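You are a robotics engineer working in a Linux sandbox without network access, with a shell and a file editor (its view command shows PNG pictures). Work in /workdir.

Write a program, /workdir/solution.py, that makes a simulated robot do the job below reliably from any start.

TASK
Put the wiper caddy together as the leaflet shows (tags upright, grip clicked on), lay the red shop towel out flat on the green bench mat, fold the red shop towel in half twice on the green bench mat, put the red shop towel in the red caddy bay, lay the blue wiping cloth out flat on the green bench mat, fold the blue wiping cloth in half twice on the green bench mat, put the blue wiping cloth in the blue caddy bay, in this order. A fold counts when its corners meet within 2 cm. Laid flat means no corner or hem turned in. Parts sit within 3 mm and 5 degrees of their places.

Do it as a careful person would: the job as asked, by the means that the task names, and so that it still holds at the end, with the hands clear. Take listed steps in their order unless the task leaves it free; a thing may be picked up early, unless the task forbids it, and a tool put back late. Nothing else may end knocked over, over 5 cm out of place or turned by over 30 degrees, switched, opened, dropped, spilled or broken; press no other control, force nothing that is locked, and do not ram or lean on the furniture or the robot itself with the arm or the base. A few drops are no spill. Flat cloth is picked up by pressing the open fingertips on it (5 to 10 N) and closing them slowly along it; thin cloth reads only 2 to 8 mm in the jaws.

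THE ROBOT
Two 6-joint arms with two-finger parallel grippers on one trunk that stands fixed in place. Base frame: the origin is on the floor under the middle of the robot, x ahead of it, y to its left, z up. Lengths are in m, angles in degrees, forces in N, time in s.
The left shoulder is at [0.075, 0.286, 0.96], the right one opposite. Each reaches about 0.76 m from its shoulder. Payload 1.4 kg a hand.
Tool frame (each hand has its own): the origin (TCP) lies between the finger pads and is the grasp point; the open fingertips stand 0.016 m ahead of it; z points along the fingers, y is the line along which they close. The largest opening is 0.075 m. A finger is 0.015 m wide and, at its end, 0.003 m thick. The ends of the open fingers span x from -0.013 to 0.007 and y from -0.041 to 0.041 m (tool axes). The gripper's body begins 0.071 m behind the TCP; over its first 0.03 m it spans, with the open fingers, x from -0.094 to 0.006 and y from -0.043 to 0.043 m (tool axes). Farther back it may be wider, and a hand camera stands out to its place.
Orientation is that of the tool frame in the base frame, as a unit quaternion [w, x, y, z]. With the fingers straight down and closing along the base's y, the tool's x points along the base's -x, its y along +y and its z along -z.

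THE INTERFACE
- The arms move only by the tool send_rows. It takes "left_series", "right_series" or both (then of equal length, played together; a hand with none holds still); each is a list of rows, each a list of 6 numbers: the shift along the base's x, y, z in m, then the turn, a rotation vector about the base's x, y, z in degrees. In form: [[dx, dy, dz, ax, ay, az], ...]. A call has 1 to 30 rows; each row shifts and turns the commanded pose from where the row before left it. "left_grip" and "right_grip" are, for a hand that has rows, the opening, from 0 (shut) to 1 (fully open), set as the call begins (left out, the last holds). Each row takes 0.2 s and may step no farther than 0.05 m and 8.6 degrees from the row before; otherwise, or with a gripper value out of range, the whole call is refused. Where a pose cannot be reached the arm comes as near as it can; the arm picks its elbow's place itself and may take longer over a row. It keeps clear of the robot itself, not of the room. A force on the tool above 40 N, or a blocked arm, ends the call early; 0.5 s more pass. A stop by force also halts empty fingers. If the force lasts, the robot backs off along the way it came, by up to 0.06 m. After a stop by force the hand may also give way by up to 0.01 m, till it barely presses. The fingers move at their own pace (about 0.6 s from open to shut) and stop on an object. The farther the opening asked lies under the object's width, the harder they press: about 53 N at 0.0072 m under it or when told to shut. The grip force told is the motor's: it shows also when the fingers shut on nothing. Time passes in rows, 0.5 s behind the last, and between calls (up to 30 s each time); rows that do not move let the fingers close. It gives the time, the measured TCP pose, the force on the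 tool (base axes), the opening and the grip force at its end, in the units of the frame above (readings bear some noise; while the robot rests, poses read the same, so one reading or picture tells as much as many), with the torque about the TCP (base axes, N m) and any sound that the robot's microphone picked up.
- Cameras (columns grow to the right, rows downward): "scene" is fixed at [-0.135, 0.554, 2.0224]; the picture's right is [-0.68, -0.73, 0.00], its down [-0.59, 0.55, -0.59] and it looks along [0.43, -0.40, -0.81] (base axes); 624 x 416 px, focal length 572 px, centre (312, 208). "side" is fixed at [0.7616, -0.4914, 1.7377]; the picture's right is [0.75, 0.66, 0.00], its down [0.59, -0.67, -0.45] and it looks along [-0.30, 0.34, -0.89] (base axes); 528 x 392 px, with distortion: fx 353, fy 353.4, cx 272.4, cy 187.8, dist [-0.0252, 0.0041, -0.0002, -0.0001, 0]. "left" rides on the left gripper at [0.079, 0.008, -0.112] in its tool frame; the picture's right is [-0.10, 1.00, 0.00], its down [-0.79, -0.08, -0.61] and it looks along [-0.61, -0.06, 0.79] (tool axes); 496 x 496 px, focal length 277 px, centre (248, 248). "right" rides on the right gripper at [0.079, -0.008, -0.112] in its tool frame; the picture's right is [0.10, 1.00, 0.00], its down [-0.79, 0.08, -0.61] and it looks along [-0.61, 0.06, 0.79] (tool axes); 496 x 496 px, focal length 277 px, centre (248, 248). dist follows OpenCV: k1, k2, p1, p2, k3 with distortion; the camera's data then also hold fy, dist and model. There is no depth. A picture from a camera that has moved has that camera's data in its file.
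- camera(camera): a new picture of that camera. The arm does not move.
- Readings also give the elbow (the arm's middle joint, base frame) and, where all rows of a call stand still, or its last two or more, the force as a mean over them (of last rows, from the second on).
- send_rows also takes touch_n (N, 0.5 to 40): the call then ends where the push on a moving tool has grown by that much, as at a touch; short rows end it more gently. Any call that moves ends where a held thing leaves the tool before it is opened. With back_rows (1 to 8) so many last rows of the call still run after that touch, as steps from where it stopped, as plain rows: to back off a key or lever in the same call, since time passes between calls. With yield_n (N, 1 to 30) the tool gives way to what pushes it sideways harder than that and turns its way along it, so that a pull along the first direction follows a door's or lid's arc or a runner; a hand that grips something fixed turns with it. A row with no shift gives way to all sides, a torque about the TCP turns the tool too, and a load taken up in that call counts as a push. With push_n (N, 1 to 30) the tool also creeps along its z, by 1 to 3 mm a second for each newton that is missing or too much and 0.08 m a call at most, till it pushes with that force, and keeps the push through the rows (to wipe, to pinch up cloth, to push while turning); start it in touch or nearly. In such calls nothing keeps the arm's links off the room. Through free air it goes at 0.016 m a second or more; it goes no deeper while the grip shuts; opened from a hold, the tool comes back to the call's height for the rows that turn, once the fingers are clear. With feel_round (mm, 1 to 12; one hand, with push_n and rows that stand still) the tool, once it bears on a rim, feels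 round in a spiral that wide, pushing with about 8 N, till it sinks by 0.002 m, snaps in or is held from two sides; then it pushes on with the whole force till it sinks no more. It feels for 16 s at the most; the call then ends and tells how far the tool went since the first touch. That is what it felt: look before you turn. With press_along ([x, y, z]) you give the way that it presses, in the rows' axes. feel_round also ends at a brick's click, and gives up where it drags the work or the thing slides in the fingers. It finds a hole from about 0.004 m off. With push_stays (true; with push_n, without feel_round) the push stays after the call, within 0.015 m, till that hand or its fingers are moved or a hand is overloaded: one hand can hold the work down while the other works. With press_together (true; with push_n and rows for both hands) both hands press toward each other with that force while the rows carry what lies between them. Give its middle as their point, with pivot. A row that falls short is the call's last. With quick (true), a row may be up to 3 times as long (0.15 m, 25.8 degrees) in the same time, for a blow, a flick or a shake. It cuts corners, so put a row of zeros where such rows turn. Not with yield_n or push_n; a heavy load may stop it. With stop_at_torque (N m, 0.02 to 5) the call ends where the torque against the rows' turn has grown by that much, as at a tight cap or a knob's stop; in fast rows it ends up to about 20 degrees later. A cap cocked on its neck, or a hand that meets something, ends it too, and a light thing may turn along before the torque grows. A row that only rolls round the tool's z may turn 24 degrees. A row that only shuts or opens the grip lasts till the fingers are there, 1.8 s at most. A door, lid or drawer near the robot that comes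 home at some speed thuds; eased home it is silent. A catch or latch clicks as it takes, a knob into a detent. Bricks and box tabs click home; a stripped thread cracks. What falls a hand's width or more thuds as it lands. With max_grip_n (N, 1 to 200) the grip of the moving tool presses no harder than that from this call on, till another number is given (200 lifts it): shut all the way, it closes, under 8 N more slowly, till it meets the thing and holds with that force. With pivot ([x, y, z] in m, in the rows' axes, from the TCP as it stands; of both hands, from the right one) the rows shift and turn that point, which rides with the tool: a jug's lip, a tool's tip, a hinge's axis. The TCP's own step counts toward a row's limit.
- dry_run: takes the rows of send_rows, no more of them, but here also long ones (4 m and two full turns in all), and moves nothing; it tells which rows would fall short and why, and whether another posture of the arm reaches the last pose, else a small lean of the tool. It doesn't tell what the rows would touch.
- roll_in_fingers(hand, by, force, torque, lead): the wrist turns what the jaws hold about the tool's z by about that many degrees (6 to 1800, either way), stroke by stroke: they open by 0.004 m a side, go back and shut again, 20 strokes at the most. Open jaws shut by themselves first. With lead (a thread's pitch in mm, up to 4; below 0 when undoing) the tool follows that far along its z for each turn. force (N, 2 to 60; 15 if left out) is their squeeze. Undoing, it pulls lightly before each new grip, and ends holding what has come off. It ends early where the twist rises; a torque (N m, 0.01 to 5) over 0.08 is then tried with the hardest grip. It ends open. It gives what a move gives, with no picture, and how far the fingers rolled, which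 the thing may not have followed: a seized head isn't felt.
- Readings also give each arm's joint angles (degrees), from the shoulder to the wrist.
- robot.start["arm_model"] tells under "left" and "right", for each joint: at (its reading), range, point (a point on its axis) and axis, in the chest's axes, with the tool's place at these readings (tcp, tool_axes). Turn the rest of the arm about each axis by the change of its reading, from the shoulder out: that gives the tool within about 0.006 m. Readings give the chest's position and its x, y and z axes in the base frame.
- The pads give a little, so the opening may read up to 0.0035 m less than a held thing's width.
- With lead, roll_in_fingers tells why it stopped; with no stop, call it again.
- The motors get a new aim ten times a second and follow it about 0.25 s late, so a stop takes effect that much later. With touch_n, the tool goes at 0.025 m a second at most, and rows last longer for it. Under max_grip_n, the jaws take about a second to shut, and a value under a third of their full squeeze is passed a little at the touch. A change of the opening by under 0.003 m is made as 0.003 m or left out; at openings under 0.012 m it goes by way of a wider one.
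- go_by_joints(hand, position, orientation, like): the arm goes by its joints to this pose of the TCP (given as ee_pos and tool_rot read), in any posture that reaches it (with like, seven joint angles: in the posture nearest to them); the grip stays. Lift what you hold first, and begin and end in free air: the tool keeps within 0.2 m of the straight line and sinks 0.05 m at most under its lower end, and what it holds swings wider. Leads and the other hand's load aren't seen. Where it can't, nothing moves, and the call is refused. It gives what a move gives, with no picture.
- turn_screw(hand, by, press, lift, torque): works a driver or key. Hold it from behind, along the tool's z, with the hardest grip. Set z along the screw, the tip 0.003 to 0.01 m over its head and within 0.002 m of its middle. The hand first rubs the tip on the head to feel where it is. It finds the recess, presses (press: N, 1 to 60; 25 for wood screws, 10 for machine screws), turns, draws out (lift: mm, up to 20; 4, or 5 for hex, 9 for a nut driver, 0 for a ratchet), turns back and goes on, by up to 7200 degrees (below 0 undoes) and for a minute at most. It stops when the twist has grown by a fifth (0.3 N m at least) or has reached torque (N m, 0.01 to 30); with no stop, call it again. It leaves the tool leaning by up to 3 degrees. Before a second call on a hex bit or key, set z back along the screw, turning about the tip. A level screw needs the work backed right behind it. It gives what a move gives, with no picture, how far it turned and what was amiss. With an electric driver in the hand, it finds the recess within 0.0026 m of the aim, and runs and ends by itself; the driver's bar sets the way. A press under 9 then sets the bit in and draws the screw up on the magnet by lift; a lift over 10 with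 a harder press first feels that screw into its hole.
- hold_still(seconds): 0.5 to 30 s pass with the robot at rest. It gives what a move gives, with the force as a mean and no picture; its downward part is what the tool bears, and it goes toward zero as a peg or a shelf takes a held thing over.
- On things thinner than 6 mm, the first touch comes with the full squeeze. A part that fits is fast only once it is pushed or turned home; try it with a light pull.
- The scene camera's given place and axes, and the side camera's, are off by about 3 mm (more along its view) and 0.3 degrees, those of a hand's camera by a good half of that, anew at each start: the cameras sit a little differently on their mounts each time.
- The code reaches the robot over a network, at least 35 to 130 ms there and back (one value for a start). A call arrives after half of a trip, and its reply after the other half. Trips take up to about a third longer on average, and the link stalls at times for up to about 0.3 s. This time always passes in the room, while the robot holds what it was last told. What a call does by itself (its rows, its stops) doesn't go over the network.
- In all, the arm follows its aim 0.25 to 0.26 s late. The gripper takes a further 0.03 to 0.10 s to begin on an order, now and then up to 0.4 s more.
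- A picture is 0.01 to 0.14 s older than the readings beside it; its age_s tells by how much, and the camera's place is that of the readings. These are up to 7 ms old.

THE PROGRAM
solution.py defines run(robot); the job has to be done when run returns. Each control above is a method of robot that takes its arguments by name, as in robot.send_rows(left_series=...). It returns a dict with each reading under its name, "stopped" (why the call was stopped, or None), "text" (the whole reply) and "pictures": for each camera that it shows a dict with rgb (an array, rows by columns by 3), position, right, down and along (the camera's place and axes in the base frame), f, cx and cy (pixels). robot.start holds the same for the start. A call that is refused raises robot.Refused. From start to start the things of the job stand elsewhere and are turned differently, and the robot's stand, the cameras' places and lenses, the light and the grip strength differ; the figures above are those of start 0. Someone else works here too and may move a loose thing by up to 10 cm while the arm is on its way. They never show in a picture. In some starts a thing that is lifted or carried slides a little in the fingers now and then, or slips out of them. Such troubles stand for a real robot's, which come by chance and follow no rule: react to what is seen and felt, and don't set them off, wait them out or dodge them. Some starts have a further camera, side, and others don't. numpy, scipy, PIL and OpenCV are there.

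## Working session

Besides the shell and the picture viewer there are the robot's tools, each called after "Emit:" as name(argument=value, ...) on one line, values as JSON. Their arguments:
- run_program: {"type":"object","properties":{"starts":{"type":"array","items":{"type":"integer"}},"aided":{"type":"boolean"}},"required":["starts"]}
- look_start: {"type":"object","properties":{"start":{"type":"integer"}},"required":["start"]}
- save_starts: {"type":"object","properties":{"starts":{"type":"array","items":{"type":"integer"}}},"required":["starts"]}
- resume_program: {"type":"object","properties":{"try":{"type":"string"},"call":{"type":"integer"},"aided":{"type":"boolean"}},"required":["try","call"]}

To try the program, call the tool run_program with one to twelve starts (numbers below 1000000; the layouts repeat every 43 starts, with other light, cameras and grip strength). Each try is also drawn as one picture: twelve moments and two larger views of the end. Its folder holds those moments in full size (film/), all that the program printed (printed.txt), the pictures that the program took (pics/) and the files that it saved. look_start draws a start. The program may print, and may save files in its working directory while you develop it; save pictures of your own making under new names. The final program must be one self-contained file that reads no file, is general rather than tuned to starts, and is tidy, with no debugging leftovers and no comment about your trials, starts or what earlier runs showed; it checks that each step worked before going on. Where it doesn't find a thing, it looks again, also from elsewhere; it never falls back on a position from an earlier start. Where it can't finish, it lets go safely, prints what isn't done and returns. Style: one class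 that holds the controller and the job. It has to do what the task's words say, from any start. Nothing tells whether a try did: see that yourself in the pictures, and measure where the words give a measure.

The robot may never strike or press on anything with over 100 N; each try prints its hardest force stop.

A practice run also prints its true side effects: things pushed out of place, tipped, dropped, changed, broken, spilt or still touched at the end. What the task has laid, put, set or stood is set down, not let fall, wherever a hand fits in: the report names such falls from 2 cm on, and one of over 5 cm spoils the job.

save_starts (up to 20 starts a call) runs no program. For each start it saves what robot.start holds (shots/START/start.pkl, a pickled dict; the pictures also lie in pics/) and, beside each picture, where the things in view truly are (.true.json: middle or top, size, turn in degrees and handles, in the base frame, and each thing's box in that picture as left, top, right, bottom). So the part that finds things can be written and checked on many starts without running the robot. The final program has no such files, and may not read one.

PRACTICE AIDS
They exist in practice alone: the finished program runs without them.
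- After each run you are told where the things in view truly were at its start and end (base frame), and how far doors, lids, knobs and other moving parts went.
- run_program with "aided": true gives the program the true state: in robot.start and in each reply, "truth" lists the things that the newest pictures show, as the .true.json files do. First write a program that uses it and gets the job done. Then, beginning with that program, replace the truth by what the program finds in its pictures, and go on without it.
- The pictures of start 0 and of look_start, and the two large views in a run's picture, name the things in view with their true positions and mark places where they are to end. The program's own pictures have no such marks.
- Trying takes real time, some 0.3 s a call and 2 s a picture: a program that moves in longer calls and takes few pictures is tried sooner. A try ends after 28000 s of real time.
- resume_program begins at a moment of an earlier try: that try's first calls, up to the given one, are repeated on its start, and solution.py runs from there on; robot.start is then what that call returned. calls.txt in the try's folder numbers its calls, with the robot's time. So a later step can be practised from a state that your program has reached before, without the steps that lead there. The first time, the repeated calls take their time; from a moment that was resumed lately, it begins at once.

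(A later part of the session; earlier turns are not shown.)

```bash
cd /workdir && ls && cat build.sh && wc -l src/* exp/* dev/devtail.py && cat src/10_head.py
```

```text
__pycache__
build.sh
dev
exp
pics
runs
shots
solution.py
src
start0
tools
v
#!/bin/bash
# usage: build.sh [experiment.py]   (no argument: the final program)
cd /workdir
if [ -n "$1" ]; then cat src/[1-8]*.py dev/devtail.py "$@" > solution.py; else cat src/*.py > solution.py; fi
cat src/[1-8]*.py > dev/lib.py
python3 -m py_compile solution.py
  449 src/10_head.py
  104 src/15_parts.py
  382 src/20_core.py
  195 src/30_assembly.py
   84 src/40_cloth.py
    8 exp/common.py
   19 exp/e1.py
   17 exp/e10.py
    7 exp/e11.py
   39 exp/e2.py
   10 exp/e3.py
   63 exp/e4.py
   16 exp/e5.py
   16 exp/e6.py
   62 exp/e7.py
   10 exp/e8.py
  103 exp/e9.py
   46 dev/devtail.py
 1630 total
"""Assemble the wiper caddy, then spread, fold and stow the two cloths.

Places are in metres in the bench frame: its origin is on the bench top under
the middle of the green mat, x runs away from the robot, y to its left, z up.
A pose is a pair (position, rotation matrix).
"""
import itertools
import re

import cv2
import numpy as np
from scipy.ndimage import gaussian_filter1d, maximum_filter1d
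from scipy.optimize import least_squares, minimize
from scipy.spatial.transform import Rotation

HANDS = ('left', 'right')
SIDE = {'left': 1, 'right': -1}
OTHER = {'left': 'right', 'right': 'left'}
X, Y, Z = np.eye(3)

# The robot.
FINGERS_DOWN = np.diag([-1.0, 1.0, -1.0])
ARM_FOOT = np.array([0.06, 0.3, 0.96])
SHOULDER_OFFSET, UPPER_ARM, WRIST_LINK = 0.02, 0.264, 0.074
FOREARM = np.array([0.245, 0.0, 0.06])
WRIST_TO_TCP = np.array([0.044, 0.0, 0.1663])
TOOL_IN_WRIST = np.array([[0.0, 0.0, 1.0], [0.0, 1.0, 0.0], [-1.0, 0.0, 0.0]])
JOINT_RANGE = np.radians([[-148, 173], [-88, 118], [30, 175], [-88, 88], [2, 178], [-118, 118]])
JOINT_STIFFNESS = np.array([80.0, 80.0, 80.0, 10.0, 10.0, 10.0])
TRUNK_FRONT, TRUNK_TOP, NEAREST_REACH = 0.16, 0.9, 0.17
FULL_OPENING = 0.075
FINGERTIP = 0.016
# Balls (x, y, z in the tool frame, radius) that cover the fingers, the gripper and its camera.
HAND_BALLS = np.array([[-0.003, 0, 0.0, 0.018], [-0.02, 0, -0.03, 0.03], [-0.02, 0.025, -0.065, 0.03],
                       [-0.02, -0.025, -0.065, 0.03], [-0.072, 0.025, -0.065, 0.03], [-0.072, -0.025, -0.065, 0.03],
                       [-0.048, 0, -0.11, 0.036], [-0.048, 0, -0.16, 0.036], [0.03, 0, -0.118, 0.014],
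                       [0.077, 0, -0.118, 0.018]])
FINGER_OUTLINE = np.array([[0.004, 0, 0.018], [0.004, 0.003, 0.018], [0.003, 0.029, -0.056], [0.003, 0.029, -0.07],
                           [0.003, 0, -0.07], [-0.05, 0, -0.028], [-0.095, 0, -0.045]])
BODY_OUTLINE = np.array([[0.003, 0, -0.052], [0.003, 0.05, -0.052], [0.0, 0.05, -0.11], [0.0, 0, -0.11]])
# Spread of the terms that make up an arm's pose error, as error_terms() orders them.
ERROR_SPREAD = np.r_[[0.03] * 6, [0.01] * 3, [0.012] * 2, [0.0025] * 3, 0.0023, [0.0005] * 5,
                     [0.012] * 3, [0.003] * 12, [0.0005] * 3]
POSE_NOISE = np.r_[[0.0007] * 3, [0.0015] * 3]

# The bench, the mat, the caddy and the leaflet.
BENCH_HEIGHT = 0.74
MAT_HALF, MAT_TOP, MAT_COLOUR = 0.165, 0.002, np.array([0.65, 1.0, 0.8])
PATCH_HALF, PATCH_TOP = np.array([0.06, 0.065]), 0.005
BAY_X = {'red': -0.0972, 'blue': 0.0972}
CADDY_HALF, CADDY_TOP = np.array([0.193, 0.1]), 0.05
CADDY_WALLS = [((0, 0.0985, 0), (0.386, 0.003, 0.05)), ((0, -0.0985, 0), (0.386, 0.003, 0.05)),
               ((0.1915, 0, 0), (0.003, 0.2, 0.05)), ((-0.1915, 0, 0), (0.003, 0.2, 0.05))]
LEAFLET_SIZE, LEAFLET_LEAN = (0.02, 0.42, 0.306), 30

# The caddy's parts: their sizes, how high their feet are in their stands, and how much of them a stand hides.
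PART_SIZE = {'divider': (0.192, 0.005, 0.084), 'grip': (0.09, 0.024, 0.026),
             'red tag': (0.06, 0.004, 0.07), 'blue tag': (0.06, 0.004, 0.07)}
PART_FOOT = {'divider': 0.006, 'grip': 0.001, 'red tag': 0.006, 'blue tag': 0.006}
STAND_DEPTH = 0.02
# Where their feet belong in the caddy's frame (place and yaw), and how high above that they begin to go in.
PART_SEAT = {'divider': ((0, 0, 0.004), 90), 'grip': ((0, 0, 0.074), 90),
             'red tag': ((-0.099, 0.1028, 0.003), 0), 'blue tag': ((0.099, 0.1028, 0.003), 0)}
PART_MOUTH = {'divider': 0.046, 'grip': 0.014, 'red tag': 0.033, 'blue tag': 0.033}
PART_MATCH = 0.36

# The cloths, and the part of the bench that is mapped to find them.
CLOTH_SIDE, CLOTH_TOP = 0.27, 0.004
MAP_LOW, MAP_HIGH, MAP_STEP = np.array([-0.3, -0.22]), np.array([0.38, 0.6]), 0.0015


# ---------------------------------------------------------------- geometry

def unit(vector):
    vector = np.asarray(vector, float)
    return vector / (np.linalg.norm(vector, axis=-1, keepdims=True) + 1e-12)


def length(vector):
    return np.linalg.norm(vector, axis=-1)


def cross(a, b):
    return a[..., 0] * b[..., 1] - a[..., 1] * b[..., 0]


def turn(axis, degrees):
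    return from_rotvec(np.radians(degrees) * unit(axis))


def from_rotvec(vector):
    return cv2.Rodrigues(np.asarray(vector, float))[0]


def to_rotvec(rotation):
    return Rotation.from_matrix(rotation).as_rotvec()


def heading(vector):
    return np.degrees(np.arctan2(vector[1], vector[0]))


def toward(degrees):
    return np.array([np.cos(np.radians(degrees)), np.sin(np.radians(degrees)), 0.0])


def wrap(degrees, period=360):
    return (degrees + period / 2) % period - period / 2


def at_height(point, z):
    return np.array([point[0], point[1], z])


def shifted(pose, shift):
    return pose[0] + shift, pose[1]


def compose(outer, inner):
    return outer[0] + outer[1] @ inner[0], outer[1] @ inner[1]


def inverse(pose):
    return -pose[1].T @ pose[0], pose[1].T


def carried(pose, points):
    """Points given in the frame of the pose, in the outer frame."""
    return np.asarray(points, float) @ pose[1].T + pose[0]


def nudged(pose, twist, about=None):
    """The pose shifted by twist[:3] and turned by twist[3:] about a point (its origin if left out)."""
    about = pose[0] if about is None else about
    rotation = from_rotvec(twist[3:6])
    return about + twist[:3] + rotation @ (pose[0] - about), rotation @ pose[1]


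def twist_between(start, end):
    return np.r_[end[0] - start[0], to_rotvec(end[1] @ start[1].T)]


def hand_rotation(yaw, lean=0.0, lean_heading=None):
    """Fingers down and turned by yaw, then with their tips swung out toward lean_heading."""
    lean_heading = yaw if lean_heading is None else lean_heading
    return turn(toward(lean_heading - 90), lean) @ turn(Z, yaw) @ FINGERS_DOWN


def swing_and_yaw(rotation):
    """Split a hand's rotation into the swing from straight down (a rotation vector) and the yaw."""
    swing = unit(np.cross(-Z, rotation[:, 2])) * np.arccos(np.clip(-rotation[2, 2], -1, 1))
    return swing, heading(-(from_rotvec(-swing) @ rotation)[:, 0])


def jacobian(function, x):
    value = function(x)
    return value, np.stack([(function(x + 1e-6 * e) - value) / 1e-6 for e in np.eye(len(x))], 1)


# ---------------------------------------------------------------- the arms, in the robot's base frame

def arm_joints(hand, pose):
    """The joint angles for a tool pose, and the least room to a limit (below 0: out of reach)."""
    side = SIDE[hand]
    wrist = pose[0] - pose[1] @ WRIST_TO_TCP - ARM_FOOT * [1, side, 1]
    azimuth = np.arctan2(wrist[1], wrist[0])
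    c, s = np.cos(azimuth), np.sin(azimuth)
    m = np.array([[c, s, 0], [-s, c, 0], [0, 0, 1]]) @ pose[1] @ TOOL_IN_WRIST.T
    pitch, sway, roll = np.arctan2(-m[2, 0], m[0, 0]), np.arcsin(np.clip(m[1, 0], -1, 1)), np.arctan2(-m[1, 2], m[1, 1])
    out = np.hypot(wrist[0], wrist[1]) - SHOULDER_OFFSET - WRIST_LINK * np.cos(pitch)
    up = wrist[2] + WRIST_LINK * np.sin(pitch)
    forearm = length(FOREARM)
    stretch = (out ** 2 + up ** 2 - UPPER_ARM ** 2 - forearm ** 2) / (2 * UPPER_ARM * forearm)
    bend = np.arccos(np.clip(stretch, -1, 1))
    shoulder = np.arctan2(out, up) - np.arctan2(forearm * np.sin(bend), UPPER_ARM + forearm * np.cos(bend))
    elbow = bend + np.arctan2(FOREARM[2], FOREARM[0])
    q = np.array([-side * azimuth, shoulder, elbow, pitch - shoulder - elbow + np.pi / 2,
                  np.pi / 2 + side * sway, -side * roll])
    return q, min((q - JOINT_RANGE[:, 0]).min(), (JOINT_RANGE[:, 1] - q).min(), 1.5 * (1 - stretch))


def arm_axes(hand, q):
    """The direction of each joint's axis, a point on it, and the tool's pose."""
    side = SIDE[hand]
    base = from_rotvec(-side * q[0] * Z)
    upper = base @ from_rotvec(q[1] * Y)
    fore = upper @ from_rotvec((q[2] - np.pi / 2) * Y)
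    link = fore @ from_rotvec(q[3] * Y)
    wrist = link @ from_rotvec(side * (q[4] - np.pi / 2) * Z)
    points = np.cumsum([ARM_FOOT * [1, side, 1], SHOULDER_OFFSET * base[:, 0], UPPER_ARM * upper[:, 2],
                        fore @ FOREARM, WRIST_LINK * link[:, 0], 0.035 * wrist[:, 0]], axis=0)
    axes = np.array([-side * Z, base[:, 1], base[:, 1], base[:, 1], side * link[:, 2], -side * wrist[:, 0]])
    tool = wrist @ from_rotvec(-side * q[5] * X) @ TOOL_IN_WRIST
    return axes, points, (points[4] + tool @ WRIST_TO_TCP, tool)


def arm_balls(hand, pose):
    """The centres and radii of balls that cover the hand and then the arm."""
    axes, points, _ = arm_axes(hand, arm_joints(hand, pose)[0])
    raised = points[2] + 0.05 * unit(np.cross(points[3] - points[2], axes[2]))
    centres = np.vstack([carried(pose, HAND_BALLS[:, :3]), points[4] + 0.066 * SIDE[hand] * axes[4],
                         np.linspace(points[3], raised, 6), np.linspace(points[2], points[1], 5)])
    return centres, np.r_[HAND_BALLS[:, 3], 0.046, 0.052, [0.056] * 5, 0.066, [0.056] * 4]


def ball_gap(a, b):
    return (length(a[0][:, None] - b[0][None]) - a[1][:, None] - b[1][None]).min()


def jaw_points(pose, opening):
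    """Points all over both fingers and the gripper's body."""
    body = np.array(list(itertools.product((-0.094, 0.006), (0, 0.043), (-0.071, -0.101))))
    ends = np.vstack([list(itertools.combinations(corners, 2)) for corners in (FINGER_OUTLINE + opening / 2 * Y, body)])
    half = np.linspace(ends[:, 0], ends[:, 1], 9).reshape(-1, 3)
    return carried(pose, np.r_[half, half * [1, -1, 1]])


def box_gap(points, foot, size):
    """How far points lie outside a box, given by the pose under its middle and its size."""
    off = abs(carried(inverse(foot), points) - size[2] / 2 * Z) - np.array(size) / 2
    return length(np.maximum(off, 0)) + np.minimum(off.max(-1), 0)


def error_terms(hand, pose, play):
    """How the true tool moves off its reading (6 x n) with each source of error: joint zeros,
    the arm's mounting, the hand's mounting, backlash, sag under weight and eccentric encoders."""
    q = arm_joints(hand, pose)[0]
    axes, points, _ = arm_axes(hand, q)
    joints = np.c_[np.cross(axes, pose[0] - points), axes]
    masses = np.array([1.3, 1.0, 0.45, 0.4, 0.7])
    centres = np.r_[(points[1:4] + points[2:5]) / 2, [points[5], points[5] + 0.05 * pose[1][:, 2]]]
    loads = [2 * masses[i - 1:] @ np.cross(centres[i - 1:] - points[i], -Z) @ axes[i] for i in (1, 2, 3)]
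    nothing = np.zeros((3, 3))
    return np.vstack([joints, np.eye(3, 6), np.c_[np.cross([X, Y], pose[0] - points[0]), [X, Y]],
                      np.c_[nothing, pose[1].T], joints * play[:, None], joints[1:4] * np.c_[loads],
                      joints * np.sin(q)[:, None], joints * np.cos(q)[:, None], np.c_[pose[1].T, nothing]]).T


# ---------------------------------------------------------------- pictures

def project(view, points, camera=None):
    """The pixels at which a picture shows the points."""
    position, rotation = camera or view['camera']
    local = (np.asarray(points, float) - position) @ rotation
    flat = local[..., :2] / np.maximum(local[..., 2:], 1e-3)
    square = np.minimum((flat ** 2).sum(-1, keepdims=True), 2)
    return flat * (1 + square * (view['lens'][0] + square * view['lens'][1])) * view['focus'] + view['centre']


def rays(view, pixels, camera=None):
    bent = (np.asarray(pixels, float) - view['centre']) / view['focus']
    flat = bent
    for _ in range(3 if view['lens'].any() else 0):
        square = (flat ** 2).sum(-1, keepdims=True)
        flat = bent / (1 + square * (view['lens'][0] + square * view['lens'][1]))
    return unit(np.concatenate([flat, np.ones(flat.shape[:-1] + (1,))], -1) @ (camera or view['camera'])[1].T)


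def on_plane(view, pixels, z, camera=None):
    """The points at height z that a picture shows at the pixels."""
    position = (camera or view['camera'])[0]
    direction = rays(view, pixels, camera)
    return position + direction * ((z - position[2]) / np.minimum(direction[..., 2], -1e-3))[..., None]


def sample(image, pixels, outside=0):
    """The image's values between pixels."""
    pixels = np.asarray(pixels, np.float32)
    count = pixels.size // 2
    grid = np.resize(pixels, (count // 1024 + 1, 1024, 2))
    values = cv2.remap(image, grid, None, cv2.INTER_LINEAR, borderMode=cv2.BORDER_CONSTANT, borderValue=[outside] * 3)
    return values.reshape((-1,) + image.shape[2:])[:count].reshape(pixels.shape[:-1] + image.shape[2:])


def disc(radius):
    return cv2.getStructuringElement(cv2.MORPH_ELLIPSE, (2 * radius + 1, 2 * radius + 1))


def colour_masks(rgb):
    r, g, b = np.moveaxis(cv2.GaussianBlur(rgb.astype(np.float32), (0, 0), 0.8) + 4, 2, 0)
    masks = {'green': (g > 1.18 * r) & (g > 1.07 * b),
             'red': (r > 1.3 * g) & (r > 1.3 * b) & (r - g > 2.2 * (g - b)),
             'blue': (b > 1.42 * r) & (b > 1.17 * g)}
    return {name: mask.astype(np.uint8) for name, mask in masks.items()}


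def white_balance(rgb):
    """The gains that give the mat its own colour; None if the picture shows too little of it."""
    mat = rgb[cv2.erode(colour_masks(rgb)['green'] * (rgb[..., 1] > 45), disc(4)) > 0]
    return (MAT_COLOUR / np.median(mat / mat[:, 1:2], 0)).astype(np.float32) if len(mat) > 2000 else None


def outline_points(view, mask, spacing=3):
    """Points on a mask's outline, exact to a part of a pixel, where a light grey lies beyond it."""
    mask = cv2.morphologyEx(mask, cv2.MORPH_OPEN, disc(1))
    lines = [c[::spacing, 0] for c in cv2.findContours(mask, cv2.RETR_LIST, cv2.CHAIN_APPROX_NONE)[0] if len(c) > 30]
    points = np.vstack(lines + [np.zeros((0, 2))])
    points = points[((points > 5) & (points < np.array(mask.shape[::-1]) - 6)).all(1)]
    if not len(points):
        return points
    soft = cv2.GaussianBlur(mask.astype(np.float32), (0, 0), 2)
    normals = -unit(sample(np.dstack([cv2.Sobel(soft, -1, 1, 0), cv2.Sobel(soft, -1, 0, 1)]), points))
    sideways = normals[:, None, ::-1] * [1, -1]
    for _ in range(3):
        across = points[:, None] + np.linspace(-3.5, 3.5, 15)[:, None] * normals[:, None]
        profile = sum(sample(view['image'], across + k * sideways) for k in (-1, 0, 1)) / 3
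        beyond = profile[:, -2:].mean(1)
        contrast = profile[:, :2].mean(1) - beyond
        inside = ((profile - beyond[:, None]) * contrast[:, None]).sum(2) / (length(contrast)[:, None] ** 2 + 1e-6)
        offset = inside[:, 2:-2].sum(1) / 2 - 2.75
        points = points + np.clip(offset, -2, 2)[:, None] * normals
    grey = (beyond.min(1) > 70) & (beyond.max(1) < 1.3 * beyond.min(1))
    return points[grey & (abs(offset) < 0.6) & (length(contrast) > 30)]


def rectangle_misfit(view, pixels, camera, place, half):
    """How far (in pixels) outline points lie off the edge of a level rectangle."""
    points = on_plane(view, pixels, place[0][2], camera)
    off = (abs(carried(inverse(place), points)[:, :2]) - half).max(1)
    return off / length(points - camera[0]) * view['focus'][0]


def robust_fit(misfit, covariance, scales):
    """Gauss-Newton fit from a prior that shuts out ever more of the strays; gives the
    solution, the information that the picture holds about it, and the misfit left."""
    prior = np.linalg.inv(covariance)
    x = np.zeros(len(prior))
    for scale in scales:
        off, slope = jacobian(misfit, x)
        weighted = slope.T / (1 + (off / scale) ** 2) ** 2 / scale ** 2
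        information = weighted @ slope
        x = x - np.linalg.solve(information + prior, weighted @ off + prior @ x)
    return x, information, misfit(x)


def hidden_pixels(view, opening, balls):
    """The part of a picture that the camera's own gripper (if it has one) and the arms' balls may hide."""
    hidden = np.zeros(view['image'].shape[:2], np.uint8)
    for side in (1, -1) if 'tool' in view else ():
        for outline in (FINGER_OUTLINE + [0, opening / 2, 0], BODY_OUTLINE):
            pixels = project(view, carried(view['tool'], outline * [1, side, 1]))
            cv2.fillConvexPoly(hidden, cv2.convexHull(np.clip(pixels, -3000, 3000).astype(np.int32)), 1)
    for centre, radius in balls:
        sight = centre - view['camera'][0]
        if unit(sight) @ view['camera'][1][:, 2] > 0.3:
            across = unit(np.cross(sight, view['camera'][1][:, 0]))
            rim = [centre + radius * turn(sight, angle) @ across for angle in range(0, 360, 30)]
            cv2.fillConvexPoly(hidden, np.clip(project(view, rim), -3000, 3000).astype(np.int32), 1)
    return cv2.dilate(hidden, disc(4))


def level_grid(low, high, step, z):
    xs, ys = np.arange(low[0], high[0], step), np.arange(low[1], high[1], step)
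    return np.stack(np.broadcast_arrays(xs[:, None], ys[None, :], z), -1)


def cloth_shape(colour, views):
    """A cloth as seen from above: its mask on the bench's map, outline, area, middle and corners,
    and the points of the outline beyond which no view has seen; None if there is no cloth."""
    grid = level_grid(MAP_LOW, MAP_HIGH, MAP_STEP, CLOTH_TOP)
    share, known = np.ones(grid.shape[:2], np.float32), np.zeros(grid.shape[:2], bool)
    for view in views:
        pixels = project(view, grid)
        clear = sample(view['clear'].astype(np.float32), pixels) > 0.99
        share = np.where(clear, np.minimum(share, sample(view[colour].astype(np.float32), pixels)), share)
        known |= clear
    mask = cv2.morphologyEx((known & (share > 0.5)).astype(np.uint8), cv2.MORPH_OPEN, disc(1))
    lines = cv2.findContours(cv2.morphologyEx(mask, cv2.MORPH_CLOSE, disc(2)), cv2.RETR_EXTERNAL, cv2.CHAIN_APPROX_NONE)[0]
    line = max(lines, key=cv2.contourArea, default=None)
    if line is None or cv2.contourArea(line) * MAP_STEP ** 2 < 0.005:
        return None
    mask = cv2.drawContours(np.zeros_like(mask), [line], -1, 1, -1)
    cells = line[:, 0, ::-1]
    outline = even_loop(MAP_LOW + MAP_STEP * cells)
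    return {'colour': colour, 'mask': mask, 'outline': outline, 'area': mask.sum() * MAP_STEP ** 2,
            'depth': cv2.distanceTransform(mask, cv2.DIST_L2, 5) * MAP_STEP,
            'middle': grid[mask > 0].mean(0)[:2], 'corners': outline_corners(outline),
            'unseen': (MAP_LOW + MAP_STEP * cells)[cv2.erode(known.astype(np.uint8), disc(2))[tuple(cells.T)] == 0]}


def on_map(image, points):
    return sample(image, ((np.asarray(points)[..., :2] - MAP_LOW) / MAP_STEP)[..., ::-1])


def pinch_spot(cloth, target, yaw, width):
    """The point nearest the target at which both fingertips, that far apart, come down on the cloth."""
    points = level_grid(target - 0.06, target + 0.06, 0.002, 0.0).reshape(-1, 3)
    depth = np.min([on_map(cloth['depth'], points + way * (width / 2 + 0.002) * toward(yaw + 90) + end * toward(yaw))
                    for way in (1, -1) for end in (-0.007, 0.005)], 0)
    return points[np.argmin(length(points[:, :2] - target) + 10 * np.maximum(0.008 - depth, 0)), :2]


def even_loop(points):
    """A closed line, smoothed, running anticlockwise in steps of one millimetre."""
    points = gaussian_filter1d(points, 1.2, axis=0, mode='wrap')
    if cross(points, np.roll(points, -1, 0)).sum() < 0:
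        points = points[::-1]
    points = np.r_[points, points[:1]]
    run = np.r_[0, np.cumsum(length(np.diff(points, axis=0)))]
    return np.stack([np.interp(np.arange(0, run[-1], 0.001), run, axis) for axis in points.T], 1)


def fit_line(points):
    """A point on the best line through the points, and its direction from the first toward the last."""
    middle = points.mean(0)
    direction = np.linalg.svd(points - middle, full_matrices=False)[2][0]
    return middle, direction * np.sign(direction @ (points[-1] - points[0]))


def outline_corners(outline):
    """The jutting corners of an outline, with the direction of both sides and how far each runs straight."""
    back, ahead = outline - np.roll(outline, 14, 0), np.roll(outline, -14, 0) - outline
    bend = np.degrees(np.arctan2(cross(back, ahead), (back * ahead).sum(1)))
    corners = []
    for index in np.flatnonzero((bend > 28) & (bend == maximum_filter1d(bend, 31, mode='wrap'))):
        sides, runs = [], []
        for way in (-1, 1):
            points = outline[(index + way * np.arange(4, 400)) % len(outline)]
            sides.append(fit_line(points[:28])[1])
            runs.append(next((n for n in range(16, 390, 4)
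                              if abs(cross(unit(points[n] - points[0]), points[:n] - points[0])).max() > 0.002 + 2e-5 * n),
                             390) * 0.001)
        corners.append({'index': index, 'point': outline[index], 'sides': sides, 'runs': runs,
                        'inward': unit(sides[0] + sides[1]),
                        'angle': np.degrees(np.arccos(np.clip(sides[0] @ sides[1], -1, 1)))})
    return corners


def corner_merit(corner):
    """How much a corner of the outline looks like a corner of the cloth itself, from 0 to 1."""
    square = np.exp(-((corner['angle'] - 90) / 20) ** 2)
    pointed = np.clip((100 - corner['angle']) / 30, 0, 1)
    return square * np.prod(np.minimum(1, np.array(corner['runs']) / 0.06)) + 0.35 * pointed * (1 - square)


def likely_hems(cloth):
    """Pairs of the outline's corners with their merit, those first that most look like the ends of one hem."""
    hems = []
    for a, b in itertools.permutations(cloth['corners'], 2):
        span = b['point'] - a['point']
        between = np.roll(cloth['outline'], -a['index'], 0)[:(b['index'] - a['index']) % len(cloth['outline'])]
        bulge = cross(between - a['point'], unit(span)).max()
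        share = length(span) / CLOTH_SIDE
        straight = np.exp(-bulge / 0.025) * share ** 2
        if share > 0.4:
            merit = (0.25 + corner_merit(a)) * (0.25 + corner_merit(b)) * (0.15 + straight if share < 1.05 else 0.05)
            hems.append((merit, a, b))
    return sorted(hems, key=lambda hem: -hem[0])
```

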